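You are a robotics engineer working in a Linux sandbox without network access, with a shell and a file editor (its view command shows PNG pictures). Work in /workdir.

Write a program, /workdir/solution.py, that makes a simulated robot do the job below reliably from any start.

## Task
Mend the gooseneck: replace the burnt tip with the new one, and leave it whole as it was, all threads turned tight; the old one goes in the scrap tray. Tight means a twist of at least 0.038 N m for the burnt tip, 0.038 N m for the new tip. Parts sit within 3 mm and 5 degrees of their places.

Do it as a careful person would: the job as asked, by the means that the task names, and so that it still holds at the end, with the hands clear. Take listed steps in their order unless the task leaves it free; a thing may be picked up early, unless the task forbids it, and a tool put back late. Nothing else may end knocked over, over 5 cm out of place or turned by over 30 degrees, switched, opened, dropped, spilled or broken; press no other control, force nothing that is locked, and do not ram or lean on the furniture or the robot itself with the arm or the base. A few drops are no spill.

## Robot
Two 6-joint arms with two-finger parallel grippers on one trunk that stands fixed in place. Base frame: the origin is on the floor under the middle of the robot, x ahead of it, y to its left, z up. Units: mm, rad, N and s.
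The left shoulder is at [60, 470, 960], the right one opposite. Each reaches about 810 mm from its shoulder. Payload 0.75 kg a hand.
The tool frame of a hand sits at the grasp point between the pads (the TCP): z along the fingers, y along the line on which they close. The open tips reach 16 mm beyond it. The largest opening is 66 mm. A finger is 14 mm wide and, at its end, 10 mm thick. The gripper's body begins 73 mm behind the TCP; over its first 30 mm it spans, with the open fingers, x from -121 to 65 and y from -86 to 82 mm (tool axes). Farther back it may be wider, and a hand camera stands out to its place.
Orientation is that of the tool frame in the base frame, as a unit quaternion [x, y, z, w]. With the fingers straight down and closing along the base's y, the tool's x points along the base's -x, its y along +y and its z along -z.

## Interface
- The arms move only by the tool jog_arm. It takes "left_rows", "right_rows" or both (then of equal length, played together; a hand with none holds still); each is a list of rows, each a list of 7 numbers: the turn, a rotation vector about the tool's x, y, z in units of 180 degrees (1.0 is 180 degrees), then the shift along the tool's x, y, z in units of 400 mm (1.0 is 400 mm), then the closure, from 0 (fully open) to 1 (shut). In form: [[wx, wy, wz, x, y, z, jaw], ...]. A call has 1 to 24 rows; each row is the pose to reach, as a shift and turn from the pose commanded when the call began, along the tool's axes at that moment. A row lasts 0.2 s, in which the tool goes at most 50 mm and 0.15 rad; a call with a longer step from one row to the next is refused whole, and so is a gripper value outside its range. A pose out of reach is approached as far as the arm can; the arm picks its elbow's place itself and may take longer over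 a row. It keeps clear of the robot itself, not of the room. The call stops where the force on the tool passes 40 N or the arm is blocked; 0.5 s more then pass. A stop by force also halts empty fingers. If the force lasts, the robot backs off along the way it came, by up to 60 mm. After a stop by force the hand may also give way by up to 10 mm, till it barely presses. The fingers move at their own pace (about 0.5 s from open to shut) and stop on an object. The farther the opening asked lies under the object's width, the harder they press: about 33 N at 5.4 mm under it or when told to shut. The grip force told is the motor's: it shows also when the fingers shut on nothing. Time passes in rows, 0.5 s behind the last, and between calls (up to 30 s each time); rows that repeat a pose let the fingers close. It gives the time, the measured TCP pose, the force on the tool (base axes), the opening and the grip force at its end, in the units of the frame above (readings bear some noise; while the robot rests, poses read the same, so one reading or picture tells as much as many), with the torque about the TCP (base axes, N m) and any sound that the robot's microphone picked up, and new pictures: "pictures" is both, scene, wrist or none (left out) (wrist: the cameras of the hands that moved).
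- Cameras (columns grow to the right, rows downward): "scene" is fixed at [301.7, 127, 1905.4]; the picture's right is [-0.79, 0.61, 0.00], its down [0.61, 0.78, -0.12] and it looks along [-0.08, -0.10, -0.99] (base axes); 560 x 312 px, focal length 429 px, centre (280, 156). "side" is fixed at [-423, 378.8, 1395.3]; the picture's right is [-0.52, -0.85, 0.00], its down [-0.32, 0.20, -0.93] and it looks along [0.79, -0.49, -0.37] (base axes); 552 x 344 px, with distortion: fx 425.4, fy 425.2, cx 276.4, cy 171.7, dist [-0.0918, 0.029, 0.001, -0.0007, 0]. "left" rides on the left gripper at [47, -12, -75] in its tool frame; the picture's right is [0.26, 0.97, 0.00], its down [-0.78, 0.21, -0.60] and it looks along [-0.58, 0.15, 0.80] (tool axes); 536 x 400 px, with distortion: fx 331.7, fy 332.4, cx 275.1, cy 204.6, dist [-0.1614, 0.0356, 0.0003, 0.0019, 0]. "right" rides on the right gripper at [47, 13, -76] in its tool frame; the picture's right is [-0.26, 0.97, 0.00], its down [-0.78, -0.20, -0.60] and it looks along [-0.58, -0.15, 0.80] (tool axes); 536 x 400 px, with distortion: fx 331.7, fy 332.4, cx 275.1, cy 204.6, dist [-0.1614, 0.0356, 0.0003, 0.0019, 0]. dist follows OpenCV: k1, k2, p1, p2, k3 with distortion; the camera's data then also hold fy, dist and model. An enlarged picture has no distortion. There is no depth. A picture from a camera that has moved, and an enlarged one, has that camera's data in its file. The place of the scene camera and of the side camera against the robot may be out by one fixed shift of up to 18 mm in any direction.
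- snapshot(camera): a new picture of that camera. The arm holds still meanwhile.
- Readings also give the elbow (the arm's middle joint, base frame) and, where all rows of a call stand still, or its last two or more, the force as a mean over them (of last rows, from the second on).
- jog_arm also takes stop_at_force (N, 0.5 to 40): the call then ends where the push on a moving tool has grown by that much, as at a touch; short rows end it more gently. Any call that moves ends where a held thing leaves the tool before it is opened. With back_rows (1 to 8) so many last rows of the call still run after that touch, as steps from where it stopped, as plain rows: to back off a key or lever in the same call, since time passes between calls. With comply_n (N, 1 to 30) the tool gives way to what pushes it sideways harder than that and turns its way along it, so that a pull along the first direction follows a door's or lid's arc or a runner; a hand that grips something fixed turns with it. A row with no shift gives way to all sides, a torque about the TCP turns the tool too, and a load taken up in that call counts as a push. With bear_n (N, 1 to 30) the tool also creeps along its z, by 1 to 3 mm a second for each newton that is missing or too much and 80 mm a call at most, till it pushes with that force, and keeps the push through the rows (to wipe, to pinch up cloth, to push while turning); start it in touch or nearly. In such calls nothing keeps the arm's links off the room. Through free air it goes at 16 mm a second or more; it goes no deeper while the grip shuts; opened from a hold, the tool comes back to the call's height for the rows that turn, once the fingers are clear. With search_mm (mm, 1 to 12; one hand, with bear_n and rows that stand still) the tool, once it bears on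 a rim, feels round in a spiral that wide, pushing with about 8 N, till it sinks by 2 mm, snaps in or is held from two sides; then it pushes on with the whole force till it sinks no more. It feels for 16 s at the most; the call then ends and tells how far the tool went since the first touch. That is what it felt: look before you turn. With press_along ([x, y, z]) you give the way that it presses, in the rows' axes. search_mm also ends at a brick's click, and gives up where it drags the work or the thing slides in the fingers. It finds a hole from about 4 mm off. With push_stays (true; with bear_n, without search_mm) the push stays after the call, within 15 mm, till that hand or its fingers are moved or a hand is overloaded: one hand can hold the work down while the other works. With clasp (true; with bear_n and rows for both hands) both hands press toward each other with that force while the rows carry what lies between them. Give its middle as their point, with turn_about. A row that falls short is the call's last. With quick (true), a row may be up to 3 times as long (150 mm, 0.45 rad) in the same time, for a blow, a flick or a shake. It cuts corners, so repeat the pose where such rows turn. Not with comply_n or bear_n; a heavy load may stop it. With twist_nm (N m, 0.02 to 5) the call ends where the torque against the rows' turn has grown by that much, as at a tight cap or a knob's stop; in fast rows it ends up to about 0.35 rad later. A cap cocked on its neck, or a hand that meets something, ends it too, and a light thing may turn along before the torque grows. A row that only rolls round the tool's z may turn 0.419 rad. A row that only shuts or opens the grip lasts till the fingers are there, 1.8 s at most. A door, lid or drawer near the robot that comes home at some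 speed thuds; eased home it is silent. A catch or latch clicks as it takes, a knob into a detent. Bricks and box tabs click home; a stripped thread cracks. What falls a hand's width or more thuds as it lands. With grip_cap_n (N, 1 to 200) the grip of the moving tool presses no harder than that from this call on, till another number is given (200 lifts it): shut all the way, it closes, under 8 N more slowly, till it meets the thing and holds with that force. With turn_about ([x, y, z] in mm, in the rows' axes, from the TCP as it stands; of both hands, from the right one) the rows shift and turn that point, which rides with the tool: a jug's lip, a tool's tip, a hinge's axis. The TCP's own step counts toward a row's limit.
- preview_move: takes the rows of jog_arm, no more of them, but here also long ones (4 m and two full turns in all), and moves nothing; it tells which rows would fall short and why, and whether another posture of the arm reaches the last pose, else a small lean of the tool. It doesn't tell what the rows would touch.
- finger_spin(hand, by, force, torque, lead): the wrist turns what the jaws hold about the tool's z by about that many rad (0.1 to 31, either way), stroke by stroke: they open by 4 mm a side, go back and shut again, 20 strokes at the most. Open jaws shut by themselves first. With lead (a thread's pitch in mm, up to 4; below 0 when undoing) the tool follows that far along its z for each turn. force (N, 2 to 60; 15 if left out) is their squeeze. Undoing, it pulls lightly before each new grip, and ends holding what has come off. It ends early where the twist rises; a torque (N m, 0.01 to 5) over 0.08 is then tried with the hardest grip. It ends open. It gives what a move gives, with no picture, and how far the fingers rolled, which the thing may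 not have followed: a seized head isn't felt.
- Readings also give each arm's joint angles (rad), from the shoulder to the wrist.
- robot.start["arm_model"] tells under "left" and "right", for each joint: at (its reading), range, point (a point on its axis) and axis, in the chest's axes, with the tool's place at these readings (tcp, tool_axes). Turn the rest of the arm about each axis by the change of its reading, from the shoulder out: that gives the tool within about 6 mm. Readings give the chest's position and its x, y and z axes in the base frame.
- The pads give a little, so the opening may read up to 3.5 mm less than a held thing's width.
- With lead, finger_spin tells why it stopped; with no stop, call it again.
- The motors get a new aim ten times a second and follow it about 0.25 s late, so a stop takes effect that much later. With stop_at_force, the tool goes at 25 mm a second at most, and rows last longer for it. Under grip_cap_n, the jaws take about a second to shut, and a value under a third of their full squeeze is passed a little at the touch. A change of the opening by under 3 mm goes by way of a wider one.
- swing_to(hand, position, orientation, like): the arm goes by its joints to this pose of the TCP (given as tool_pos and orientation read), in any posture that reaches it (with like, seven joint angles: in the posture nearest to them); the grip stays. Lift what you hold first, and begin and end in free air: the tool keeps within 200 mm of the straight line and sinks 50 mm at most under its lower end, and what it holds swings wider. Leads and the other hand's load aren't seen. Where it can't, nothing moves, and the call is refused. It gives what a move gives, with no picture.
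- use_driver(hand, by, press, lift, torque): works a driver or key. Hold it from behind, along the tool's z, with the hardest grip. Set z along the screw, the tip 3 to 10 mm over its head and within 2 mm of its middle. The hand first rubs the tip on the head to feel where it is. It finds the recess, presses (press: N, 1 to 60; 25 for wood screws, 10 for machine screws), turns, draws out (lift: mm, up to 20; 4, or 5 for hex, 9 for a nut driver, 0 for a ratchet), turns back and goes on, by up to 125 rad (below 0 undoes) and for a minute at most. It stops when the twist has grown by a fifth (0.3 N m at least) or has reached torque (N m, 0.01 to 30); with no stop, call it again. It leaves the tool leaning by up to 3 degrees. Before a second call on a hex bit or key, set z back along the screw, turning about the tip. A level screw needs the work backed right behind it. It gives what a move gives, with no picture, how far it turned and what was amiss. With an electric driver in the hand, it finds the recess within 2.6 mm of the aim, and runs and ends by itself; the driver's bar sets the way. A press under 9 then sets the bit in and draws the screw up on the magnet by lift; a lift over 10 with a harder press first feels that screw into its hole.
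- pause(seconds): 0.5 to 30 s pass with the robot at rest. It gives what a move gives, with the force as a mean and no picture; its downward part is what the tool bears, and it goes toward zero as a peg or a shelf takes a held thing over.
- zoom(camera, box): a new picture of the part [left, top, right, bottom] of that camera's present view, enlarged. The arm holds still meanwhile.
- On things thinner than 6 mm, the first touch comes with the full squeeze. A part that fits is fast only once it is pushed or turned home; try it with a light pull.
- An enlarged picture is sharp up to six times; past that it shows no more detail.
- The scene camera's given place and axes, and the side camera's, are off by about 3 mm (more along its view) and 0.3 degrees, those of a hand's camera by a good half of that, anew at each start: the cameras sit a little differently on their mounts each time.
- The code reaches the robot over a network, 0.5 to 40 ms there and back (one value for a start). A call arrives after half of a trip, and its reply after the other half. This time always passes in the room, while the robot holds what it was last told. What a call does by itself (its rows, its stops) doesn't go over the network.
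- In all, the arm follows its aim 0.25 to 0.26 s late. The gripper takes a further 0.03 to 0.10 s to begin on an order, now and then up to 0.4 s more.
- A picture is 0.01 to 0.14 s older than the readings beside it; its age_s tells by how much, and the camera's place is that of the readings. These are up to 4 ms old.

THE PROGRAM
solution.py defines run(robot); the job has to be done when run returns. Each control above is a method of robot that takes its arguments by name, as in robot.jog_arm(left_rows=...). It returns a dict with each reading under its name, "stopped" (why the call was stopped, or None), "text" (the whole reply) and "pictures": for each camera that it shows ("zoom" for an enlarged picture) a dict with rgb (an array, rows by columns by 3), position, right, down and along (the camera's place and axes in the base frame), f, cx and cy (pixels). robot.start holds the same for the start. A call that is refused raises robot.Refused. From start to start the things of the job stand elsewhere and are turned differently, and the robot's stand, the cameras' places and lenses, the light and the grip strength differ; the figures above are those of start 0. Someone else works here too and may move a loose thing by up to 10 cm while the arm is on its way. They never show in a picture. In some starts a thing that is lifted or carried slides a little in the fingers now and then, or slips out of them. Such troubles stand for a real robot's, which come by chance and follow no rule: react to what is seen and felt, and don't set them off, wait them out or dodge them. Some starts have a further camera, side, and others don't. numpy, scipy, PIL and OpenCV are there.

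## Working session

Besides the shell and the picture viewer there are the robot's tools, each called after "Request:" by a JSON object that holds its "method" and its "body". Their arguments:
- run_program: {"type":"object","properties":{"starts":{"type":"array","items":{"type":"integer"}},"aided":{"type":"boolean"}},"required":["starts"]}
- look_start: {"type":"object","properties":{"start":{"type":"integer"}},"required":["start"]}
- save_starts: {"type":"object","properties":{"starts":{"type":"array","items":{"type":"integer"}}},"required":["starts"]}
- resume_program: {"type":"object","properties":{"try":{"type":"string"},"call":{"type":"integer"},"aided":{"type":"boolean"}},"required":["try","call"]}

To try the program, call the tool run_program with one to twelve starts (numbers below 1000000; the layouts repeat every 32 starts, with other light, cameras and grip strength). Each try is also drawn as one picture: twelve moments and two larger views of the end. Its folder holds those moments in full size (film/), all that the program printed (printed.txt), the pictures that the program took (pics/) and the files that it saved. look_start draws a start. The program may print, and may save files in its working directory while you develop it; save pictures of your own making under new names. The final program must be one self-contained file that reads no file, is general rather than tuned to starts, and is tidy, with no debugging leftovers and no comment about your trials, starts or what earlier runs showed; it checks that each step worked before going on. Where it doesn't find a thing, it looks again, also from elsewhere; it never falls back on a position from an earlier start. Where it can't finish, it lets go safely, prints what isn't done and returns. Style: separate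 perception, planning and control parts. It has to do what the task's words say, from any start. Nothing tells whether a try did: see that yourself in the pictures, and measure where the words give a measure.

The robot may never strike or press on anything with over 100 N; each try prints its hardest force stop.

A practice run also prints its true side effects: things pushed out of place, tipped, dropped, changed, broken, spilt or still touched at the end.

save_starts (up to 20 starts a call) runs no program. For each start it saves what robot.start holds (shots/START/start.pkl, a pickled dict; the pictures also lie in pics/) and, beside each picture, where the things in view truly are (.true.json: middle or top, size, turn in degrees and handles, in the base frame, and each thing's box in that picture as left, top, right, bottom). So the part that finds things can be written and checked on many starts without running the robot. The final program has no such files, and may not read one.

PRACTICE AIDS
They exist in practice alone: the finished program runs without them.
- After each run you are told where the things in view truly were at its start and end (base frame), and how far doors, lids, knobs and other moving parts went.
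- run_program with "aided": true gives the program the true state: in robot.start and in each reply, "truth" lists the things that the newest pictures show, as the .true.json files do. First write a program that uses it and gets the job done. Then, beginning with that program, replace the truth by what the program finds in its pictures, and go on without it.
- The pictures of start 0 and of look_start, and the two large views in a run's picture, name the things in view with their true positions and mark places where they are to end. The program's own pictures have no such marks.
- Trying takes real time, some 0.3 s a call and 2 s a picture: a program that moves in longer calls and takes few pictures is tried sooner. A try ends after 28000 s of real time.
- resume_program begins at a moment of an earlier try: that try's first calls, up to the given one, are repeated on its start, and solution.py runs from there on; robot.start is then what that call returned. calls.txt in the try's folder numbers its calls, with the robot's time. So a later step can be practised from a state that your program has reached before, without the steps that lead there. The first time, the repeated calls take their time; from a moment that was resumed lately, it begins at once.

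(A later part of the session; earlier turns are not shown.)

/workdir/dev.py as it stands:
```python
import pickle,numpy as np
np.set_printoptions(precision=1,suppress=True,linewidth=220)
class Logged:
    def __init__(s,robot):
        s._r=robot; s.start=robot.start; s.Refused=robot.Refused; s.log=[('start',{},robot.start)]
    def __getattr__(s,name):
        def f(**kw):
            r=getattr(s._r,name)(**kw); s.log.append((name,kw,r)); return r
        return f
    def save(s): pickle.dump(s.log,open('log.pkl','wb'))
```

```bash
cd /workdir && cat src/p_job.py
```

```text
# ======================================================================================================
# Control: handling loose parts
# ======================================================================================================

class Handler:
    """Picks parts up and puts them down."""

    def __init__(self, scout):
        self.scout, self.room = scout, scout.room

    def pick(self, hand, part, stop):
        """Shuts the fingers on a resting part."""
        hold = inverse(stop.tool) @ part.frame
        self.scout.take_over(hand)
        hand.grip(part.shape.width + PLAY)
        self.scout.travel(hand, stop.joints)
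        planned = part.frame
        if not self.scout.confirm(hand, part) or np.linalg.norm(part.middle - part.shape.middle(planned)) > 5:
            raise Mishap(f"the {part.name} has been moved")
        tool = part.frame @ inverse(hold)
        if stop.opening < part.shape.width + PLAY:
            hand.grip(stop.opening)
        hand.settle(moved(tool, stop.hover[:3, 3] - stop.tool[:3, 3]), sideways=3.0, height=10.0)
        hand.slide(moved(tool, 7 * UP), pace=12.0)
        hand.look()
        hand.settle(tool)
        self.shut_on(hand, part)

    def shut_on(self, hand, part):
        hand.grip(0)
        part.resting = False
        if abs(hand.opening + 1.2 - part.shape.width) > 2.6:
            raise Mishap(f"the fingers missed the {part.name}")
        hand.held, hand.hold = part, centred(inverse(hand.tool) @ part.frame)

    def lift(self, hand):
        hand.slide(moved(hand.tool, (hand.held.shape.length + 10) * UP), pace=8.0)

    def fetch(self, errand):
        """Ends with the part in the worker's fingers, held so that it can be used."""
        part, worker = errand.part, errand.worker
        for _ in range(8):
            hand = self.scout.holder(part)
            if hand is worker and errand.use(worker, worker.hold):
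                return
            if hand:
                self.put(hand, errand.way_down(hand))
            self.scout.find(part)
            hand, stop = errand.next_grasp()
            if not hand.located:
                self.scout.take_over(hand)
                hand, stop = errand.next_grasp()
            self.pick(hand, part, stop)
            self.lift(hand)
        raise Trouble(f"the {part.name} cannot be brought into a fitting grasp")

    def hover(self, hand, use):
        """Carries the held part over its next place, measures the hold there, and gives the frame it is to take."""
        for _ in range(3):
            stop = use(hand, hand.hold)
            if not stop:
                break
            frame, tray = stop.tool @ hand.hold, self.room.tray
            self.scout.travel(hand, stop.joints)
            self.scout.check_hold(hand)
            self.scout.check_tray(hand.last_view)
            change = inverse(stop.tool) @ frame @ inverse(hand.hold)
            if self.room.tray is tray and np.linalg.norm(change[:3, 3]) < 4 and np.linalg.norm(turn_of(change[:3, :3])) < 0.1:
                return frame
        raise Mishap(f"the {hand.held.name} cannot be put down as it sits in the fingers")

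    def put(self, hand, use):
        """Sets the held part down gently and draws the hand up."""
        part, frame = hand.held, self.hover(hand, use)
        hand.slide(moved(frame, 7 * UP) @ inverse(hand.hold), pace=12.0)
        self.scout.check_hold(hand)
        tool = frame @ inverse(hand.hold)
        hand.settle(moved(tool, 3 * UP), sideways=1.5, height=1.5)
        for depth in (0.5, 1.5, 2.5):
            hand.slide(moved(tool, -depth * UP), pace=2.0)
            if hand.tool[2, 3] < tool[2, 3] + 0.3:
                break
        hand.release(part.shape.width + PLAY)
        part.frame = self.room.bedded(part, part.frame)
        hand.slide(moved(hand.tool, (part.shape.length + 10) * UP), pace=10.0)


def anywhere(hand, hold):
    """The use that any hold serves."""
    return Stop(0.0, hand.tool, hand.tool, hand.q)


def centred(hold):
    """A part's frame in the tool frame once the flat pads have squared it up."""
    axis = unit(hold[:3, 2] * [1, 0, 1])
    return pose(turn(np.cross(hold[:3, 2], axis)) @ hold[:3, :3], hold[:3, 3] * [1, 0, 1])


# ======================================================================================================
# Control: the job
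# ======================================================================================================

TIGHT = 0.075      # N m: well above both the wrist's friction and the twist that is asked for


class Job:
    def __init__(self, robot):
        self.robot = robot
        self.scout = Scout(robot)
        self.nozzle = Part("nozzle", NOZZLE, steel, NOZZLE_SEAT, grip_height=30.0)
        self.burnt_tip = Part("burnt tip", TIP, soot, TIP_SEAT, grip_height=21.0)
        self.new_tip = Part("new tip", TIP, copper, TIP_SEAT, grip_height=21.0)
        self.hand = self.room = self.handler = None

    def survey(self):
        self.hand = self.scout.survey(self.nozzle, self.burnt_tip, self.new_tip)
        self.room, self.handler = self.scout.room, Handler(self.scout)

    def errand(self, hand, part, use, keep_turn=False):
        return Errand(self.room, hand, self.scout.other(hand), part, use, keep_turn)

    # ---- the nozzle

    def onto_neck(self, hand, hold):
        seat = [(0.0, self.room.on_axis(NOZZLE_SEAT))]
        planner = Planner(hand, self.room, self.nozzle, self.burnt_tip, self.new_tip)
        return hold[2, 2] < -0.8 and planner.place(self.nozzle, hold, seat, keep_turn=True)

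    def take_nozzle_off(self):
        hand, nozzle = self.hand, self.nozzle
        errand = self.errand(hand, nozzle, self.onto_neck)
        if not hand.held:
            self.scout.find(nozzle)
            if not self.room.on_neck(nozzle):
                return
            stop = Planner(hand, self.room, nozzle, self.burnt_tip).grasp(nozzle, partial(errand.stand, hand))
            if not stop:
                raise Trouble("the nozzle is out of reach")
            self.handler.pick(hand, nozzle, stop)
            start = hand.tool
            hand.slide(moved(start, 28 * UP), pace=4.0)
            self.scout.check_hold(hand)
            if (hand.tool @ hand.hold)[2, 3] < self.room.on_axis(NOZZLE_SEAT + 8)[2, 3]:
                raise Mishap("the nozzle did not come off")
            hand.slide(self.room.on_axis(NOZZLE_SEAT + NOZZLE.length + 10) @ inverse(hand.hold), pace=8.0)
        self.handler.put(hand, errand.way_down(hand))

    def put_nozzle_on(self):
        hand, nozzle, seat = self.hand, self.nozzle, self.room.on_axis(NOZZLE_SEAT)
        if not hand.held:
            self.scout.find(nozzle)
        if hand.held or not self.room.on_neck(nozzle):
            self.handler.fetch(self.errand(hand, nozzle, self.onto_neck, keep_turn=True))
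            self.lower_nozzle(self.handler.hover(hand, self.onto_neck))
        if not hand.snapped:
            self.press_nozzle()
        if not self.scout.find_on_neck(hand, nozzle):
            nozzle.resting = False
            raise Mishap("the nozzle is not seen on the gooseneck")
        if nozzle.frame[2, 3] - seat[2, 3] > (1.8 if hand.snapped else 0.7):
            hand.snapped = False
            raise Mishap("the nozzle is not home")

    def lower_nozzle(self, seat):
        """Threads the held nozzle over tip and diffuser, pushes it on and lets go."""
        hand = self.hand

        def at(height):
            return moved(seat, height * UP) @ inverse(hand.hold)

        hand.settle(at(70), sideways=1.0, height=3.0)
        hand.slide(at(42), pace=6.0)
        for _ in range(3):
            self.scout.check_hold(hand)
            hand.settle(at(39), sideways=0.5, height=2.0)
            hand.slide(at(20), pace=4.0)
            if hand.tool[2, 3] < at(27)[2, 3]:
                break
            hand.slide(at(42), pace=6.0)
        else:
            raise Mishap("the nozzle catches on the diffuser")
        self.scout.check_hold(hand)
        hand.settle(at(20), sideways=0.5, height=3.0, tries=3)
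        self.push(at(0), 16.0)
        hand.release(NOZZLE.width + PLAY)
        hand.slide(moved(hand.tool, 60 * UP), pace=10.0)

    def push(self, tool, force):
        """Aims ever farther below a tool pose, until a snap is heard or the push reaches the force."""
        hand = self.hand
        hand.snapped = False
        for depth in range(0, 36, 5):
            hand.slide(moved(tool, -depth * UP), pace=4.0, rest=False)
            if hand.snapped or hand.force[2] > force:
                break
        hand.follow([hand.q])

    def press_nozzle(self):
        """Presses on the nozzle's top with the shut fingers."""
        hand = self.hand
        stop = Planner(hand, self.room).on_axis(self.nozzle.frame[2, 3] - self.room.gooseneck[2, 3] + NOZZLE.length + 16, 8)
        self.scout.travel(hand, stop.joints)
        hand.grip(0)
        hand.look()
        hand.settle(moved(stop.tool, 6 * UP), sideways=1.0, height=2.0)
        self.push(stop.tool, 26.0)
        hand.slide(stop.hover, pace=10.0)

    # ---- the tips

    def screwing_stop(self, rolled):
        """The Stop from which the fingers take the seated tip, with the wrist at one end of its roll."""
        return Planner(self.hand, self.room).on_axis(TIP_SEAT + self.new_tip.grip_height + PAD + 1.5, 4.5, rolled)

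    def take_fitted_tip(self, tip, rolled):
        """Comes down on a tip in the socket and shuts the fingers on it."""
        hand, stop = self.hand, self.screwing_stop(rolled)
        hand.grip(TIP.width + PLAY)
        self.scout.travel(hand, stop.joints)
        hand.look()
        hand.settle(stop.hover, sideways=3.0, height=10.0)
        hand.slide(moved(stop.tool, 6 * UP), pace=10.0)
        hand.look()
        hand.settle(stop.tool)
        self.handler.shut_on(hand, tip)

    def regrip(self, tip, rolled):
        """Lets go of the fitted tip, rolls back and takes it again."""
        hand = self.hand
        hand.release(TIP.width + 9)
        tip.frame = self.room.on_axis(np.clip(tip.frame[2, 3] - self.room.table.z, TIP_SEAT, TIP_SEAT + THREAD))
        hand.roll(rolled)
        hand.look()
        hand.settle(self.screwing_stop(rolled).tool, sideways=0.8, height=1.6, tries=4)
        self.handler.shut_on(hand, tip)

    def is_free(self, force):
        """Pulls on the held tip with about this force. If it stays in the thread, the pull is taken off again."""
        hand, start = self.hand, self.hand.tool
        for pull in range(3, 12, 2):
            hand.slide(moved(start, pull * UP), pace=3.0, rest=False)
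            rise = hand.tool[2, 3] - start[2, 3]
            if hand.force[2] < -force and rise < 0.6 * pull:
                break
            if rise > max(4.0, 0.6 * pull):
                return True
        hand.follow([hand.q])
        return False

    def unscrew_burnt_tip(self):
        hand, tip = self.hand, self.burnt_tip
        if hand.held:
            return
        self.scout.find(tip)
        if not self.room.on_neck(tip):
            return
        self.take_fitted_tip(tip, ROLL)
        for stroke in range(9):
            hand.roll(-ROLL)
            if self.is_free(5 + stroke):
                hand.slide(self.screwing_stop(-ROLL).hover, pace=8.0)
                self.scout.check_hold(hand)
                return
            self.regrip(tip, ROLL)
        raise Mishap("the burnt tip does not come loose")

    def scrap_burnt_tip(self):
        hand, tip, room = self.hand, self.burnt_tip, self.room

        def use(hand, hold):
            return Planner(hand, room, tip).place(tip, hold, room.tray_places())

        if not self.scout.holder(tip):
            self.scout.find(tip)
            if room.on_neck(tip):
                self.unscrew_burnt_tip()
            elif room.in_tray(tip):
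                return
        if not use(hand, pose(about(1, np.pi), 24 * UP)):
            hand = self.scout.other(hand)
        self.handler.fetch(self.errand(hand, tip, use))
        frame = self.handler.hover(hand, use)
        if not self.scout.check_tray(hand.last_view):
            self.scout.find_tray()
            frame = self.handler.hover(hand, use)
        hand.slide(frame @ inverse(hand.hold), pace=10.0)
        hand.release(TIP.width + PLAY)
        hand.slide(moved(hand.tool, 46 * UP), pace=12.0)
        tip.resting = False
        if not (self.scout.measure(tip, room.tray[:3, 3] + 9 * UP, reach=35) and room.in_tray(tip)):
            raise Mishap("the burnt tip is not seen in the tray")

    def screw_new_tip_in(self):
        hand, tip = self.hand, self.new_tip

        def use(hand, hold):
            straight = hold[2, 2] < -np.cos(0.07) and abs(tip.shape.middle(hold)[0]) < 2.0 and 21 < hold[2, 3] < 36
            return straight and self.screwing_stop(-ROLL)

        if not hand.held:
            self.scout.find(tip)
        if not hand.held and self.room.on_neck(tip):
            self.take_fitted_tip(tip, -ROLL)
        else:
            self.handler.fetch(self.errand(hand, tip, use))
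            self.scout.travel(hand, self.screwing_stop(-ROLL).joints)
            self.scout.check_hold(hand)
            if not use(hand, hand.hold):
                raise Mishap("the new tip sits crooked in the fingers")
            self.start_thread()
            self.regrip(tip, -ROLL)
        self.tighten()
        hand.release(TIP.width + PLAY)
        hand.slide(self.screwing_stop(hand.reading[5]).hover, pace=10.0)
        if not self.scout.find_on_neck(hand, tip):
            tip.resting = False
            raise Mishap("the new tip is not seen in the gooseneck")
        if tip.frame[2, 3] > self.room.on_axis(TIP_SEAT + 1.2)[2, 3]:
            raise Mishap("the new tip is not home")

    def start_thread(self):
        """Sets the held tip into the socket and turns it until it no longer comes out."""
        hand, rotation = self.hand, self.screwing_stop(-ROLL).tool[:3, :3]

        def at(height):
            return pose(rotation, self.room.on_axis(SOCKET_TOP + height)[:3, 3] - rotation @ hand.hold[:3, 3])

        for _ in range(4):
            hand.slide(at(6), pace=8.0)
            self.scout.check_hold(hand)
            hand.settle(at(2.5), sideways=0.5, height=1.5)
            hand.slide(at(-7), pace=2.5, rest=False)
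            if hand.tool[2, 3] < at(-1.8)[2, 3]:
                hand.roll(ROLL)
                if not self.is_free(9):
                    return
                hand.slide(moved(hand.tool, 4 * UP))
                hand.roll(-ROLL)
        raise Mishap("the new tip's thread does not take")

    def tighten(self):
        """Turns the held tip, stroke by stroke, until the wrist is held back by the seat."""
        hand = self.hand
        for _ in range(8):
            last = 0.0
            for angle in np.linspace(-ROLL, ROLL, 9)[1:]:
                twist = hand.roll(angle)
                if min(last, twist) > TIGHT:
                    return
                last = twist
            self.regrip(self.new_tip, -ROLL)
        raise Mishap("the new tip does not come tight")

    # ---- running the steps

    def recover(self):
        """After a mishap: notes a lost part, frees the hands and brings them into free air."""
        room = self.scout.room
        for hand in self.scout.hands:
            if hand.parked or not room:
                continue
            hand.wait(1.5)
            part = hand.held
            if part:
                part.frame = hand.tool @ hand.hold
                in_socket = room.on_neck(part) and part.frame[2, 3] < room.on_axis(part.seat + 7)[2, 3]
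                if hand.opening < part.shape.width / 2 or in_socket:
                    hand.release(part.shape.width + PLAY)
                    part.resting = False
            elif hand.closure == 1:
                hand.grip(hand.opening + PLAY)
            hand.slide(Planner(hand, room).way_up(), pace=10.0)
            if hand.adrift:
                hand.swing(hand.aim)

    def succeeds(self, name, step):
        """Runs a step, and again after each mishap. Tells whether it came to its end."""
        for count in range(7):
            try:
                if count:
                    self.recover()
                step()
                return True
            except (Mishap, self.robot.Refused) as mishap:
                print(f"Mishap in {name}: {mishap}.")
            except Exception as trouble:
                print(f"Giving up {name}: {trouble}.")
                break
        return False

    def clear_hands(self):
        """Puts down what is still held, and parks the arms."""
        self.recover()
        for hand in self.scout.hands:
            if hand.held:
                self.handler.put(hand, self.errand(hand, hand.held, anywhere).way_down(hand))
        self.scout.park()

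    def mend(self):
        steps = [("finding the parts", self.survey),
                 ("taking the nozzle off", self.take_nozzle_off),
                 ("unscrewing the burnt tip", self.unscrew_burnt_tip),
                 ("scrapping the burnt tip", self.scrap_burnt_tip),
                 ("screwing the new tip in", self.screw_new_tip_in),
                 ("putting the nozzle on", self.put_nozzle_on)]
        undone = [name for name, _ in steps]
        for name, step in steps:
            if self.succeeds(name, step):
                undone.remove(name)
            elif step != self.scrap_burnt_tip or not self.succeeds("clearing the hands", self.clear_hands):
                break
        self.succeeds("clearing the hands", self.clear_hands)
        print(f"Not done: {', '.join(undone)}." if undone else "The gooseneck is mended.")


def run(robot):
    Job(robot).mend()
```

```bash
cd /workdir && cat src/l_plan.py src/l_z_errand.py
```

```text
# ======================================================================================================
# Planning: views, grasps, places and routes
# ======================================================================================================

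PAD, FINGER_END = 6.0, 16.0            # middle of the pads and end of the fingers along the tool's z
PLAY = 16.0                            # how much wider than a part the fingers open
ROLL = 2.85                            # the wrist's roll to either side
STRIDE = np.array([0.065, 0.065, 0.08, 0.1, 0.1, 0.12])        # of the joints in one row
SPIN_ANGLES = np.radians(np.arange(-180, 180, 15))
SPINS = np.array([pose(R) for R in about(2, SPIN_ANGLES)])

# Styles of grasp: cost, shift along the part as a share of its length, depth between the pads, play.
PLAIN_GRASP = [(0.0, 0.0, PAD, PLAY)]
CRAMPED_GRASPS = [(abs(along) + (depth - PAD) / 20 + (PLAY - play) / 30, along, depth, play)
                  for along in (0.0, -0.23, 0.17) for depth in (PAD, 12.0) for play in (PLAY, 6.0)]


@lru_cache
def hand_points(opening):
    """Points on a hand's surface in the tool frame, and the gap that each must keep."""
    points = []
    for back in (0, 4, 9, 15, 22, 30, 39, 49, 61, 74, 88):
        x = np.linspace(min(-7.0, -1.3 - 0.41 * back), 7.5 + 0.2 * back, 3 + back // 25)
        y = opening / 2 + np.linspace(0, max(10.0, 1.4 + 0.484 * back), 2 + back // 25)
        points += [grid(x, side * y, FINGER_END - back) for side in (-1, 1)]
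    for low, high in (((-32, -86, -110), (32, 86, -73)), ((0, -35, -110), (65, 35, -73)),
                      ((-121, -28, -135), (0, 28, -85))):
        block = grid(*(np.linspace(a, b, int((b - a) / 13) + 2) for a, b in zip(low, high)))
        points.append(block[((block == low) | (block == high)).any(1)])
    points = np.concatenate(points)
    return points, np.interp(FINGER_END - points[:, 2], (0, 15, 60, 89), (0.3, 1.5, 4.0, 5.0))


@dataclass
class Stop:
    """A pose for the tool, and the pose above it from which it is reached."""
    cost: float
    tool: np.ndarray
    hover: np.ndarray
    joints: np.ndarray                 # at the hover pose
    opening: float = None


def cheapest(options, build):
    """The cheapest Stop built from (least cost, ...) options, or None."""
    best = None
    for cost, *option in sorted(options, key=lambda option: option[0]):
        if best and cost >= best.cost:
            break
        stop = build(*option)
        if stop and (not best or cost + stop.cost < best.cost):
            best = replace(stop, cost=cost + stop.cost)
    return best


class Planner:
    """Plans for one hand among the present obstacles."""

    def __init__(self, hand, room, *ignored):
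        self.hand, self.room, self.obstacles = hand, room, room.obstacles(*ignored)

    def clearance(self, q, opening, load=None):
        """The least gap to spare round arm and hand, and round the points of a load in the tool frame."""
        elbow, wrist, tool = self.hand.links(q)
        points, gaps = hand_points(round(opening))
        if load is not None:
            points, gaps = np.r_[points, load], np.r_[gaps, np.zeros(len(load))]
        arm = np.r_[np.linspace(elbow, wrist, 16), np.linspace(wrist, apply(tool, [0, 0, -125]), 5)]
        points, gaps = np.r_[apply(tool, points), arm], np.r_[gaps, np.full(len(arm), 46.0)]
        low = points[:, 2] - gaps < self.room.table.z + 190
        return (self.obstacles.distance(points[low]) - gaps[low]).min(initial=30.0)

    def stop(self, tool, rise, opening):
        """A Stop if the tool can come straight down to this pose."""
        hand, gaps, q = self.hand, [], np.zeros(6)
        for height in (0, 6, rise / 2, rise):
            q = hand.joints_for(moved(tool, height * UP), q[5])
            gaps.append(self.clearance(q, opening) if hand.kin.comfortable(q) else -1)
            if gaps[-1] < 0:
                return None
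        strain = max(0.7 - hand.kin.bend(q), 0) + 0.03 * abs(q[5]) + 0.1 * abs(q[3])
        return Stop(strain + 0.12 * max(5 - min(gaps[1:]), 0), tool, moved(tool, rise * UP), q, opening)

    def place(self, part, hold, frames, keep_turn=False):
        """The best Stop that brings the held part to one of the (cost, frame) options, turned about its axis."""
        options = []
        for cost, frame in frames:
            tools = frame @ SPINS @ inverse(hold)
            lean = np.arccos(np.clip(-tools[:, 2, 2], -1, 1))
            costs = cost + 0.5 * lean + keep_turn * abs(SPIN_ANGLES)
            options += list(zip(costs[lean < 1.1], tools[lean < 1.1]))
        return cheapest(options, lambda tool: self.stop(tool, part.shape.length + 10, part.shape.width + PLAY))

    def grasp_poses(self, part, height, depth):
        """Tilt, spin and tool pose of the grasps at a height on a part, with its axis at a depth between the pads."""
        frame = part.frame if lean_of(part.frame) < 0.1 else axis_frame(part.frame[:3, 3], part.frame[:3, 2])
        ground = min(self.obstacles.ground(part.middle), part.shape.surface(frame)[:, 2].min())
        ends = grid([-7, 7.5], (part.shape.width + PLAY) / 2 * np.array([-1, 1]), FINGER_END)
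        for tilt in range(-140, 141, 5):
            for spin, R in enumerate(frame[:3, :3] @ SPINS[:, :3, :3] @ about(1, np.pi + np.radians(tilt))):
                if R[2, 2] < -0.5 and abs(R[2, 1]) < 0.15:
                    tool = pose(R, apply(frame, height * UP) - depth * R[:, 2])
                    yield tilt, spin, moved(tool, max(ground + 0.6 - apply(tool, ends)[:, 2].min(), 0) * UP)

    def grasp(self, part, use, keep_turn=False, styles=PLAIN_GRASP):
        """The best Stop for a grasp from which use(hold) finds a way on."""
        options, onward = [], {}
        for cost, along, depth, play in styles:
            for tilt, spin, tool in self.grasp_poses(part, part.grip_height + along * part.shape.length, depth):
                kind = along, depth, tilt, spin * keep_turn
                options.append((cost + np.pi - lean_of(tool), kind, tool, part.shape.width + play))

        def build(kind, tool, opening):
            stop = onward.get(kind, True) and self.stop(tool, part.shape.length + 10, opening)
            if stop and kind not in onward:
                onward[kind] = use(inverse(tool) @ part.frame)
            if not stop or not onward[kind]:
                return None
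            hidden = self.obstacles.blocks((stop.hover @ self.hand.mount)[:3, 3], part.axis_points())
            return replace(stop, cost=stop.cost + onward[kind].cost + hidden)

        return cheapest(options, build)

    def upright(self, position, most_lean):
        """A tool pose pointing down, leaning outward no more than the reach needs; None beyond most_lean degrees."""
        outward = about(2, np.arctan2(*(position - self.hand.shoulder)[1::-1]))
        tools = (pose(outward @ about(1, np.pi - np.radians(lean)), position) for lean in np.arange(0, most_lean, 0.5))
        return next((T for T in tools if self.hand.kin.bend(self.hand.joints_for(T)) > 0.33), None)

    def on_axis(self, height, most_lean, rolled=0.0):
        """A Stop with the tool at a height on the gooseneck's axis and the wrist rolled by an angle."""
        position, roll = self.room.on_axis(height)[:3, 3], pose(about(2, rolled + self.hand.errors[5]))
        above, hover = self.upright(position + 12 * UP, most_lean), self.upright(position + 42 * UP, 20)
        if above is None or hover is None:
            raise Trouble("the gooseneck is out of reach")
        return Stop(0.0, moved(above, -12 * UP) @ roll, hover @ roll, self.hand.joints_for(hover @ roll, rolled))

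    def way_up(self):
        """A tool pose straight above the present one that is clear of everything, as far as the arm reaches."""
        hand = self.hand
        load = hand.held and hand.held.shape.surface(hand.hold, step=8.0)
        for rise in range(0, 110, 10):
            tool = moved(hand.tool, rise * UP)
            q = hand.joints_for(tool, hand.q[5])
            if self.clearance(q, hand.opening, load) > 15 or hand.kin.bend(q) < 0.15:
                break
        return tool

    def view(self, points, others, screens):
        """Joint angles for a clear look at the points, from another side than the given eyes."""
        hand, target, options = self.hand, points.mean(0), []
        for azimuth, lean, distance in grid(np.radians(range(0, 360, 20)), [-0.15, 0.1, 0.35], [210, 270, 340, 420]):
            R = about(2, azimuth) @ about(1, np.pi - lean)
            along = R @ hand.mount[:3, 2]
            alike = max((along @ unit(target - eye) for eye in others), default=0.0)
            tool = pose(R, target - distance * along - R @ hand.mount[:3, 3])
            options.append((distance / 400 + abs(lean) * 0.3 + 4 * max(alike - 0.65, 0), tool))

        def build(tool):
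            q = hand.joints_for(tool)
            if not hand.kin.comfortable(q) or self.clearance(q, FULL_OPENING) < 25:
                return None
            hidden = screens.blocks((tool @ hand.mount)[:3, 3], points)
            return Stop(3 * hidden + 0.1 * abs(q - hand.q).max(), tool, tool, q)

        best = cheapest(options, build)
        return best and best.joints

    def route(self, goal, load):
        """Joint angles along a way to the goal that lifts the hand as far as the obstacles ask."""
        hand = self.hand

        def raised(q):
            ways = [q]
            for rise in (50, 110, 170):
                higher = hand.joints_for(moved(hand.pose_at(q), rise * UP), q[5])
                ways.append(higher if hand.kin.comfortable(higher) else ways[-1] - [0, 0.12, 0, 0, 0, 0])
            return ways

        opening = hand.opening
        wanted = min(15.0, self.clearance(hand.q, opening, load) - 2, self.clearance(goal, opening, load) - 2)
        outs, ins, tried = raised(hand.q), raised(goal), []
        for out, into in sorted(np.ndindex(4, 4), key=sum):
            corners = outs[:out + 1] + ins[into::-1]
            path = np.concatenate([np.linspace(a, b, int((abs(b - a) / STRIDE).max()) + 2)[1:]
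                                   for a, b in zip(corners, corners[1:])])
            between = np.concatenate([np.linspace(a, b, 4)[1:] for a, b in zip([hand.q, *path], path)])
            tried.append((min(self.clearance(q, opening, load) for q in between), path))
            if tried[-1][0] >= wanted:
                break
        gap, path = max(tried, key=lambda option: option[0])
        if gap < min(wanted, 0):
            raise Trouble("there is no clear way for the arm")
        return list(path)
class Errand:
    """Plans how a part gets into the worker's fingers for a use, by way of the table where one grasp does not do.

    A use is a function of a hand and a hold that gives the Stop where the held part is wanted, or None.
    """

    def __init__(self, room, worker, helper, part, use, keep_turn=False):
        self.room, self.worker, self.helper = room, worker, helper
        self.part, self.use, self.keep_turn = part, use, keep_turn
        self.known_places = {}

    def grasp(self, hand, frame, use, **options):
        return Planner(hand, self.room, self.part).grasp(replace(self.part, frame=frame), partial(use, hand), **options)

    def stand(self, hand, hold):
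        """The use that stands the part where the worker can take it for its own use."""
        def places():
            for cost, spot in self.room.free_spots(self.part, [hand.shoulder, self.worker.shoulder])[:24]:
                frame = pose(self.room.gooseneck[:3, :3], spot)
                yield cost, frame, self.grasp(self.worker, frame, self.use)
        return self.put_down(hand, hold, "standing", places())

    def lay(self, hand, hold):
        """The use that lays the part with its nose toward the worker's shoulder, so that it can be stood up."""
        def places():
            shape, spots = self.part.shape, self.room.free_spots(self.part, [hand.shoulder, self.worker.shoulder])
            for (cost, spot), swerve in product(spots[:12], (0.0, -0.6, 0.6)):
                axis = level(np.arctan2(*(self.worker.shoulder - spot)[1::-1]) + swerve)
                frame = axis_frame(spot + (shape.width / 2 + 0.5) * UP - shape.length / 2 * axis, axis)
                yield cost, frame, self.grasp(self.worker, frame, self.stand)
        return self.put_down(hand, hold, "lying", places())

    def put_down(self, hand, hold, posture, places):
        """The best Stop at one of the first few (cost, frame, onward Stop) places that have a way on."""
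        key = hand, posture, self.room.tray.tobytes(), self.part.frame.tobytes()
        if key not in self.known_places:
            self.known_places[key] = list(islice((place for place in places if place[2]), 6))
        frames = [(cost + 0.5 * onward.cost + gap / 2, moved(frame, gap * UP))
                  for cost, frame, onward in self.known_places[key] for gap in (0, 3)]
        return Planner(hand, self.room, self.part).place(self.part, hold, frames)

    def way_down(self, hand):
        """The use that stands the held part on the table, or lays it there if the grasp does not allow that."""
        return self.stand if self.stand(hand, hand.hold) else self.lay

    def next_grasp(self):
        """The hand and the grasp that serve the use, or else bring the part a step nearer to it."""
        frame, hands = self.part.frame, (self.worker, self.helper)
        stop = self.grasp(self.worker, frame, self.use, keep_turn=self.keep_turn)
        if stop:
            return self.worker, stop
        for use, styles in ((self.stand, PLAIN_GRASP), (self.lay, PLAIN_GRASP), (self.lay, CRAMPED_GRASPS)):
            options = [(hand, self.grasp(hand, frame, use, styles=styles)) for hand in hands]
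            options = [(hand, stop) for hand, stop in options if stop]
            if options:
                return min(options, key=lambda option: option[1].cost + 0.5 * (option[0] is self.helper))
        raise Trouble(f"the {self.part.name} lies where it cannot be grasped")
```

```bash
cd /workdir && cat src/m_hand.py src/a_geometry.py src/a_shapes.py; cat devrun.py; ls runs | tail -40
```

```text
# ======================================================================================================
# Control: one arm with its gripper and camera
# ======================================================================================================

FULL_OPENING = 66.0
PARKED = np.array([0.0, -0.33, 1.59, 0.0, 1.9, 0.0])
SAG = np.array([0.0, 0.017, 0.008, 0.0, 0.001, 0.0])               # how far a joint hangs beyond its aim
SLACK = np.array([0.0022, 0.014, 0.007, 0.002, 0.0015, 0.0035])    # how far friction lets it trail its aim


class Hand:
    """Moves one arm through its joint friction and keeps track of where its tool truly is."""

    def __init__(self, robot, side, table):
        self.robot, self.side, self.table = robot, side, table
        self.kin = Kinematics(robot.start, side)
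        self.errors = np.zeros(9)      # true minus read: six joint angles, then the base's place
        self.doubt = np.diag(np.array([0.02, 0.02, 0.025, 0.015, 0.045, 0.015, 12, 12, 12]) ** 2)
        self.located = False           # the errors have been measured
        self.adrift = True             # the pose that the robot is commanded to is not known exactly
        self.closure = 0.0
        self.held = self.hold = None   # the part in the fingers and its frame in the tool frame
        self.snapped = False           # something was heard to snap home
        self.read(robot.start)
        self.looked_at, self.aim = self.reading, self.reading - SAG
        view = View(robot.start["pictures"][side])
        self.mount = find_mount(view, inverse(self.kin.forward(self.reading)) @ view.T, self.opening)

    def read(self, reply):
        self.reading = self.kin.angles(reply[self.side + "_joint angles"])
        self.read_place = np.array(reply[self.side + "_tool_pos"])
        self.opening = reply[self.side + "_gripper_width"]
        self.force = np.array(reply[self.side + "_wrist_force"])
        self.torque = np.array(reply[self.side + "_wrist_torque"])
        self.snapped |= any(sound in str(reply.get("heard")) for sound in ("snap", "click"))
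        return reply

    @property
    def q(self):
        return self.reading + self.errors[:6]

    @property
    def tool(self):
        return self.pose_at(self.q)

    @property
    def parked(self):
        return abs(self.reading - PARKED).max() < 0.1

    @property
    def shoulder(self):
        return self.kin.shoulder + self.errors[6:]

    def links(self, q):
        elbow, wrist, tool = self.kin.links(q)
        return elbow + self.errors[6:], wrist + self.errors[6:], moved(tool, self.errors[6:])

    def pose_at(self, q):
        return self.links(q)[2]

    def joints_for(self, T, roll_near=0.0):
        return self.kin.inverse(moved(T, -self.errors[6:]), roll_near)

    # ---- seeing

    def picture(self, picture, sides=(-1, 1)):
        view = View(picture, self.tool @ self.mount)
        for side in sides:
            view.hide(apply(self.tool, finger_sections(self.opening, side).reshape(-1, 3)))
        return view

    def look(self):
        """Takes a picture and, where it shows enough of the table, corrects the tool's pose by it."""
        self.come_to_rest()
        view = self.picture(self.robot.snapshot(camera=self.side)["pictures"][self.side])
        if self.held:
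            view.hide(self.held.shape.surface(self.tool @ self.hold), margin=8)
        expected = view.T
        view.aligned = self.located and align_finely(view, self.table)
        if not view.aligned:
            view.T = expected
            view.aligned = align_roughly(view, self.table) and align_finely(view, self.table)
            if self.located and np.linalg.norm(view.eye - expected[:3, 3]) > 0.4 * HOLE_PITCH:
                view.aligned = False
        if view.aligned:
            self.learn(view.T @ inverse(self.mount))
        view.T = self.tool @ self.mount
        self.last_view = view
        return view

    def enlarge(self, point, radius, sides=(-1, 1)):
        """An enlarged picture round a point, taken from the pose of the last look."""
        view = self.last_view
        half = view.size / view.size[1] * np.clip(radius * view.scale(point), view.size[1] / 12, view.size[1] / 2)
        middle = np.clip(view.project(point), half, view.size - half)
        box = [int(value) for value in np.rint(np.r_[middle - half, middle + half])]
        return self.picture(self.robot.zoom(camera=self.side, box=box)["pictures"]["zoom"], sides)

    def learn(self, seen):
        """Kalman update of the reading errors by a measured tool pose."""
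        way = self.reading - self.looked_at
        travel = np.linalg.norm(way[:3]) + 0.3 * np.linalg.norm(way[3:5])
        self.doubt += np.diag(np.r_[np.full(6, 0.002 + 0.006 * travel), np.full(3, 0.2 + travel)] ** 2)
        prior = self.errors
        for _ in range(3):
            H = np.c_[self.kin.jacobian(self.q), np.eye(6, 3)]
            miss = np.r_[seen[:3, 3] - self.tool[:3, 3], turn_of(seen[:3, :3] @ self.tool[:3, :3].T)]
            gain = self.doubt @ H.T @ np.linalg.inv(H @ self.doubt @ H.T + np.diag([0.02] * 3 + [1e-4] * 3) ** 2)
            self.errors = prior + gain @ (miss + H @ (self.errors - prior))
        self.doubt = (np.eye(9) - gain @ H) @ self.doubt
        self.looked_at, self.located = self.reading, True

    # ---- moving

    def swing(self, aim):
        """Goes to motor aims by an absolute command, after which the commanded pose is known again."""
        T, like = self.kin.forward(aim), np.zeros(7)
        like[self.kin.JOINTS] = aim * self.kin.signs
        self.read(self.robot.swing_to(hand=self.side, position=T[:3, 3].tolist(), like=like.tolist(),
                                      orientation=Rotation.from_matrix(T[:3, :3]).as_quat().tolist()))
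        self.aim, self.adrift = aim, False

    def send(self, aims):
        """Plays motor aims as rows; steps too long for a row are split."""
        steps, last = [], self.aim
        for aim in aims:
            step = inverse(self.kin.forward(last)) @ self.kin.forward(aim)
            limit = 0.14 if (aim - last)[:5].any() else 0.4
            count = int(max(np.linalg.norm(step[:3, 3]) / 44, np.linalg.norm(turn_of(step[:3, :3])) / limit,
                            abs(aim - last).max() / 0.4)) + 1
            steps += list(np.linspace(last, aim, count + 1)[1:])
            last = aim
        for batch in np.array_split(steps, -(-len(steps) // 24)):
            start = inverse(self.kin.forward(self.aim))
            rows = [[*(turn_of(T[:3, :3]) / np.pi).tolist(), *(T[:3, 3] / 400).tolist(), self.closure]
                    for T in (start @ self.kin.forward(aim) for aim in batch)]
            stopped = self.read(self.robot.jog_arm(**{self.side + "_rows": rows})).get("stopped")
            self.aim = batch[-1]
            if stopped or abs(self.reading - self.aim).max() > 0.2:
                self.aim, self.adrift = self.reading - SAG, True
                raise Mishap(f"the {self.side} arm was stopped: {stopped or 'it fell short'}")
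            if self.held and self.opening < self.held.shape.width / 2:
                raise Mishap(f"the {self.held.name} slipped out of the fingers")

    def follow(self, path, rest=True, extra=np.zeros((2, 6))):
        """Leads the joints along a path, aiming ahead of each by its friction and an extra for either way.

        With rest, the aims then go back to where they no longer push.
        """
        anchor, heading, aims = self.q, np.zeros(6), []
        for q in path:
            moving = abs(q - anchor) > 0.0008
            heading, anchor = np.where(moving, np.sign(q - anchor), heading), np.where(moving, q, anchor)
            lead = heading * SLACK + (heading > 0) * extra[0] + (heading < 0) * extra[1]
            aims.append(q - self.errors[:6] - SAG + lead)
        self.send(aims + ([aims[-1], aims[-1], aims[-1] - lead] if rest else []))
        return heading

    def slide(self, goal, pace=20.0, **options):
        """Moves the tool in a straight line, pace mm a row."""
        start, q, path = self.tool, self.q, []
        spin, shift = turn_of(goal[:3, :3] @ start[:3, :3].T), goal[:3, 3] - start[:3, 3]
        count = int(max(np.linalg.norm(shift) / pace, np.linalg.norm(spin) / 0.1)) + 1
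        for share in np.linspace(0, 1, count + 1)[1:]:
            q = self.joints_for(pose(turn(spin * share) @ start[:3, :3], start[:3, 3] + shift * share), q[5])
            path.append(q)
        return self.follow(path, **options)

    def settle(self, goal, sideways=0.6, height=1.0, tries=6):
        """Corrects the tool's place until it is within the tolerances; gives what is left."""
        extra = np.zeros((2, 6))
        for _ in range(tries):
            miss = self.tool[:3, 3] - goal[:3, 3]
            if np.hypot(*miss[:2]) < sideways and abs(miss[2]) < height:
                break
            heading = self.slide(goal, pace=6.0, extra=extra)
            behind = np.clip(self.joints_for(goal, self.q[5]) - self.q, -0.008, 0.008)
            extra += 0.7 * behind * np.array([heading > 0, heading < 0])
        return self.tool[:3, 3] - goal[:3, 3]

    def roll(self, angle):
        """Turns only the last joint, and gives the twist that then holds it back."""
        self.send([np.r_[self.aim[:5], angle]])
        return abs(self.torque @ self.tool[:3, 2])

    def grip(self, opening):
        self.closure = float(np.clip(1 - opening / FULL_OPENING, 0, 1))
        self.send([self.aim])

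    def release(self, opening):
        """Opens the fingers; the held part rests where it was held."""
        part, self.held = self.held, None
        if part:
            part.frame, part.resting = self.tool @ self.hold, True
        self.grip(opening)

    def wait(self, seconds):
        self.read(self.robot.pause(seconds=seconds))

    def come_to_rest(self):
        """Waits while the arm still creeps."""
        for _ in range(8):
            before = self.read_place
            self.wait(0.5)
            if np.linalg.norm(self.read_place - before) < 0.25:
                return
"""Mends the gooseneck of a welding torch: nozzle off, burnt tip to the scrap tray, new tip in, nozzle on.

The arms read their own pose only to some millimetres and degrees, so the hand cameras are located
against the hole pattern of the welding table, and all parts are measured in that frame.
Units: mm, rad, N.
"""
from dataclasses import dataclass, replace
from functools import lru_cache, partial
from itertools import chain, islice, product
from typing import Callable

import cv2
import numpy as np
from scipy import ndimage
from scipy.optimize import least_squares
from scipy.spatial.transform import Rotation

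UP = np.array([0.0, 0.0, 1.0])


class Trouble(Exception):
    """A step cannot be done."""


class Mishap(Exception):
    """A step went wrong and may be tried again."""


# ======================================================================================================
# Geometry and known shapes
# ======================================================================================================

def unit(v):
    v = np.asarray(v, float)
    return v / np.maximum(np.linalg.norm(v, axis=-1, keepdims=True), 1e-12)


def turn(vector):
    return Rotation.from_rotvec(vector).as_matrix()


def turn_of(matrix):
    return Rotation.from_matrix(matrix).as_rotvec()


def about(axis, angle):
    """Rotation matrices about the coordinate axis 0, 1 or 2."""
    i, j = (axis + 1) % 3, (axis + 2) % 3
    R = np.zeros(np.shape(angle) + (3, 3))
    R[..., axis, axis] = 1
    R[..., i, i] = R[..., j, j] = np.cos(angle)
    R[..., j, i], R[..., i, j] = np.sin(angle), -np.sin(angle)
    return R


def pose(rotation=np.eye(3), position=(0.0, 0.0, 0.0)):
    result = np.eye(4)
    result[:3, :3], result[:3, 3] = rotation, position
    return result


def inverse(T):
    return pose(T[:3, :3].T, -T[:3, :3].T @ T[:3, 3])


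def moved(T, shift):
    return pose(T[:3, :3], T[:3, 3] + shift)


def apply(T, points):
    return np.asarray(points, float) @ T[:3, :3].T + T[:3, 3]


def level(angle):
    return np.array([np.cos(angle), np.sin(angle), 0.0])


def axis_frame(foot, axis):
    """A frame at the foot of a round part, z along it; y is level."""
    axis = unit(axis)
    side = np.cross(UP, axis)
    side = unit(side) if np.linalg.norm(side) > 1e-6 else np.array([0.0, 1.0, 0.0])
    return pose(np.c_[np.cross(side, axis), side, axis], foot)


def lean_of(frame):
    """Angle between a frame's z and the vertical."""
    return np.arccos(np.clip(frame[2, 2], -1, 1))


def mesh(*axes):
    return np.stack(np.meshgrid(*axes), -1)


def grid(x, y, z=0.0):
    """All points with these coordinates, as a list."""
    return mesh(*map(np.atleast_1d, (x, y, z))).reshape(-1, 3).astype(float)


def spread(reach, step):
    """Evenly spaced values from -reach to reach."""
    return step * np.arange(-round(reach / step), round(reach / step) + 1)


def ramp(value, low, high):
    return np.clip((value - low) / (high - low), 0, 1)


def finger_sections(opening, side):
    """Corners of one finger's cross-sections from its end to the gripper's body, in the tool frame."""
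    back = np.arange(0.0, 90.0, 5.0)[:, None, None]
    x = np.array([-1.3, 8.5, 8.5, -1.3])[:, None] + back * np.array([-0.41, 0.184, 0.184, -0.41])[:, None]
    y = np.array([0.0, 0.0, 1.4, 1.4])[:, None] + back * np.array([0.113, 0.113, 0.484, 0.484])[:, None]
    return np.concatenate([x, side * (opening / 2 + y), 16.0 - back + 0 * x], -1)
@dataclass(frozen=True, eq=False)
class Shape:
    """A round part: its radius over the height above its foot, and the circles that show as edges."""
    heights: tuple
    radii: tuple
    rims: tuple

    @property
    def length(self):
        return self.heights[-1]

    @property
    def width(self):
        return 2 * max(self.radii)

    def radius(self, height):
        return np.interp(height, self.heights, self.radii, left=0, right=0)

    def middle(self, frame):
        return apply(frame, [0, 0, self.length / 2])

    def surface(self, frame, step=4.0):
        angle, height = mesh(np.arange(0, 2 * np.pi, 2 * step / self.width),
                             np.linspace(0, self.length, int(self.length / step) + 2)).reshape(-1, 2).T
        return apply(frame, around(angle, self.radius(height), height))

    def outline(self, frame, eye):
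        """Points and tangents of the edges that are seen from the eye."""
        eye, step = apply(inverse(frame), eye), self.length / 48
        height = np.arange(step / 2, self.length, step)
        radius = self.radius(height)
        slope = (self.radius(height + 0.01) - self.radius(height - 0.01)) / 0.02
        cosine = (radius + slope * (eye[2] - height)) / max(np.hypot(*eye[:2]), 1e-6)
        height, radius, slope, cosine = (a[abs(cosine) < 1] for a in (height, radius, slope, cosine))
        flanks = [np.arctan2(eye[1], eye[0]) + side * np.arccos(cosine) for side in (-1, 1)]
        points, tangents = [around(a, radius, height) for a in flanks], [around(a, slope, 1.0) for a in flanks]
        for height, radius in self.rims:
            angle = np.linspace(0, 2 * np.pi, max(int(6 * radius / step), 12) + 4)[1:]
            points.append(around(angle, radius, height))
            tangents.append(around(angle + np.pi / 2, 1.0, 0.0))
        points, tangents = np.concatenate(points), unit(np.concatenate(tangents))
        sight = points[:, None] + unit(eye - points)[:, None] * np.geomspace(0.5, self.length, 14)[:, None]
        seen = (np.hypot(sight[..., 0], sight[..., 1]) > self.radius(sight[..., 2]) - 0.05).all(1)
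        return apply(frame, points[seen]), tangents[seen] @ frame[:3, :3].T


def around(angle, radius, height):
    return np.stack(np.broadcast_arrays(radius * np.cos(angle), radius * np.sin(angle), height), -1)


TIP = Shape((0, 2.0, 2.1, 8.1, 8.2, 29.1, 35.9, 36.3), (3, 3, 3.85, 3.85, 5.2, 5.2, 3.05, 2.4),
            ((0, 3), (8.3, 5.15), (35.9, 3.07), (36.3, 0.6)))
NOZZLE = Shape((0, 46, 65.1), (12, 12, 6.1), ((0.4, 12), (65.1, 6.1), (65.1, 4.05)))

# The gooseneck in its own frame: origin on the table under the nozzle, y along the neck.
PLATE_SIZE, PLATE_MIDDLE = np.array([102.0, 154.0]), np.array([-21.0, 42.0, 8.0])
CLAMP_TOP = np.array([0.0, 92.0, 52.0])
NOZZLE_SEAT, TIP_SEAT, SOCKET_TOP, THREAD = 92.3, 118.2, 126.2, 4.5
TRAY_SIZE, TRAY_HEIGHT, TRAY_FLOOR = np.array([100.0, 75.0]), 24.0, 4.0
import sys; sys.path.insert(0,'/workdir')
import sol,pickle,time,traceback,io,cv2
from sol import *
from dev import Logged
np.set_printoptions(precision=1,suppress=True,linewidth=220)
OUT=[]; S={}
def say(*a): OUT.append('%3d %5.1f '%(len(S['robot'].log)-1,S.get('clock',0))+' '.join(map(str,a)))
def fr(F): return 'None' if F is None else '%s ax%s'%(F[:3,3]-S.get('G',0),F[:3,2]*57.3)
def wrap(cls,name,after=None,before=None):
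    f=getattr(cls,name)
    def g(self,*a,**k):
        b=before(self,*a,**k) if before else None
        r=f(self,*a,**k)
        if after: after(self,r,b,*a,**k)
        return r
    setattr(cls,name,g)
def rd(h,r,b,reply):
    S['clock']=reply['clock']
    if reply.get('heard') or reply.get('stopped'): say('!!',reply.get('heard'),reply.get('stopped'))
wrap(Hand,'read',rd)
def lk(h,v,b):
    d=h.tool[:3,3]-b[:3,3]
    if not v.aligned or np.linalg.norm(d)>0.7: say('look',h.side[0],v.aligned,getattr(v,'quality',(0,0))[:2],d,'z%.0f'%(h.tool[2,3]-h.table.z))
wrap(Hand,'look',lk,lambda h:h.tool)
wrap(Hand,'settle',lambda h,r,b,goal,**k:say('settle',len(S['robot'].log)-b,r,'F',h.force) if len(S['robot'].log)>b else None,lambda h,*a,**k:len(S['robot'].log))
LAG=[]
def rl(h,r,b,a):
    LAG.append('%d/%.2f'%((a-h.reading[5])*1e3,h.torque[2]))
    if abs(a)>2.8 or r>0.07: say('roll',' '.join(LAG),'at',h.tool[:3,3]-S['G'],'F',h.force); LAG.clear()
wrap(Hand,'roll',rl)
wrap(Hand,'release',lambda h,r,b,o:say('release',b and fr(b.frame),'F',h.force),lambda h,o:h.held)
wrap(Handler,'shut_on',lambda s,r,b,h,p:say('shut',p.name,h.opening,'hold',h.hold[:3,3],h.hold[:3,2]*57.3))
wrap(Handler,'pick',None,lambda s,h,p,st:say('pick',h.side,p.name,fr(p.frame),'lean %.0f cost %.1f'%(180-57.3*lean_of(st.tool),st.cost),st.joints))
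FIT=[]
def ft(f,r,b,*a):
    FIT.append((r.share,f.views,f.shape,r.frame,f))
wrap(RoundFinder,'fit',ft)
def shot(tag):
    if not FIT: return 0
    q,vs,shape,F,fd=max(FIT,key=lambda x:x[0]); FIT.clear()
    for k,v in enumerate(vs):
        im=v.rgb[...,::-1].astype(np.uint8).copy(); P=shape.outline(F,v.eye)[0]
        for p in v.project(P[v.shows(P)]): cv2.circle(im,(int(p[0]*16),int(p[1]*16)),12,(0,255,0),-1,cv2.LINE_AA,4)
        cv2.imwrite('f%03d_%s%d.jpg'%(len(S['robot'].log)-1,tag,k),im)
    return '%.2f/%.2f'%(q,fd.coloured(F))
wrap(Scout,'check_hold',lambda s,r,b,h:say('hold q',shot('hold'),h.hold[:3,3],h.hold[:3,2]*57.3,'foot',(h.tool@h.hold)[:3,3]-S['G']))
wrap(Scout,'confirm',lambda s,r,b,h,p:say('confirm',r,shot('conf'),p.frame[:3,3]-b[:3,3]),lambda s,h,p:p.frame)
wrap(Scout,'measure',lambda s,r,b,p,m,**k:say('measure',p.name,m-S['G'],r,shot('meas'),r and fr(p.frame)))
def nk(s,r,b,h,p,**k):
    if 'G' not in S: S['G']=np.r_[p.frame[:2,3],s.table.z]; say('G',S['G'],'scene',s.room.gooseneck[:3,3],'table',s.table.z)
    say('neck',p.name,r,shot('neck'),fr(p.frame))
wrap(Scout,'find_on_neck',nk)
wrap(Scout,'check_tray',lambda s,r,b,v:say('TRAY MOVED',fr(s.room.tray)) if s.room.tray is not b else None,lambda s,v:s.room.tray)
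wrap(Scout,'find_tray',lambda s,r,b,*a:say('tray',fr(s.room.tray),'squares',len(s.room.bare_squares),'clutter',len(s.room.clutter)))
wrap(Job,'is_free',lambda j,r,b,f:say('free',r,'%.1f'%(j.hand.tool[2,3]-b[0]),[round(x[2][j.hand.side+'_wrist_force'][2]) for x in S['robot'].log[b[1]:]]),lambda j,f:(j.hand.tool[2,3],len(S['robot'].log)))
wrap(Job,'push',lambda j,r,b,t,f:say('push',j.hand.tool[:3,3]-t[:3,3],j.hand.force,j.hand.snapped))
wrap(Job,'succeeds',None,lambda j,n,st:say('==',st.__name__,'real %.0f'%(time.time()-S['t0'])))
def pr(*a):
    say('PRINT',*a); print(*a)
    if sys.exc_info()[0] and sys.exc_info()[0] not in (Mishap,Trouble): OUT.append(traceback.format_exc()[-900:])
sol.print=pr
def run(robot):
    S.clear(); OUT.clear(); S['robot']=robot=Logged(robot); S['t0']=time.time()
    try: sol.run(robot)
    except BaseException: OUT.append(traceback.format_exc()); print(traceback.format_exc()[-700:])
    say('real %.0f cpu %.0f'%(time.time()-S['t0'],time.process_time()))
    robot.save(); open('trace.txt','w').write('\n'.join(OUT)+'\n')
# ---- records for offline work on the fitter
REC=[]
def pc(h,v,b,picture,sides=(-1,1)): v.src=dict(picture=picture,tool=h.tool,opening=h.opening,mount=h.mount,sides=sides,T=v.T)
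wrap(Hand,'picture',pc)
def rec(kind,part,views,**k):
    tr={}
    for n,kw,rep in S['robot'].log[-6:]:
        for t in rep.get('truth') or []: tr[t['name']]=t
    REC.append(dict(kind=kind,part=part.name,views=[v.src for v in views],truth=tr,call=len(S['robot'].log)-1,**k))
LAST=[]
def fi(f,r,b,views,*a):
    if all(hasattr(v,'src') for v in views): LAST.append(views)
wrap(RoundFinder,'__init__',fi)
def recwrap(name,kind,getpart,before):
    def bf(s,*a,**k): LAST.clear(); return before(s,*a,**k)
    def af(s,r,b,*a,**k):
        for vs in LAST: rec(kind,getpart(*a),vs,table=s.table,G=s.room.gooseneck,result=r,**b)
    wrap(Scout,name,af,bf)
recwrap('check_hold','hold',lambda h:h.held,lambda s,h:dict(hold=h.hold))
recwrap('confirm','confirm',lambda h,p:p,lambda s,h,p:dict(frame=p.frame))
recwrap('measure','measure',lambda p,m:p,lambda s,p,m,**k:dict(middle=m))
recwrap('find_on_neck','neck',lambda h,p:p,lambda s,h,p,reach=3,**k:dict(reach=reach))
_run=run
def run(robot):
    REC.clear(); _run(robot); pickle.dump(REC,open('rec.pkl','wb'))
018_start33
018_start36
018_start39
018_start41
018_start42
018_start43
018_start54
018_start57
019_start5
020_start64
020_start70
020_start74
020_start80
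020_start81
020_start89
021_start45
022_start100
022_start102
022_start104
022_start106
022_start107
022_start112
022_start113
022_start117
022_start118
022_start121
022_start125
022_start96
023_start129
023_start130
023_start131
023_start133
023_start135
023_start137
023_start139
023_start140
023_start144
023_start157
023_start158
023_start159
```

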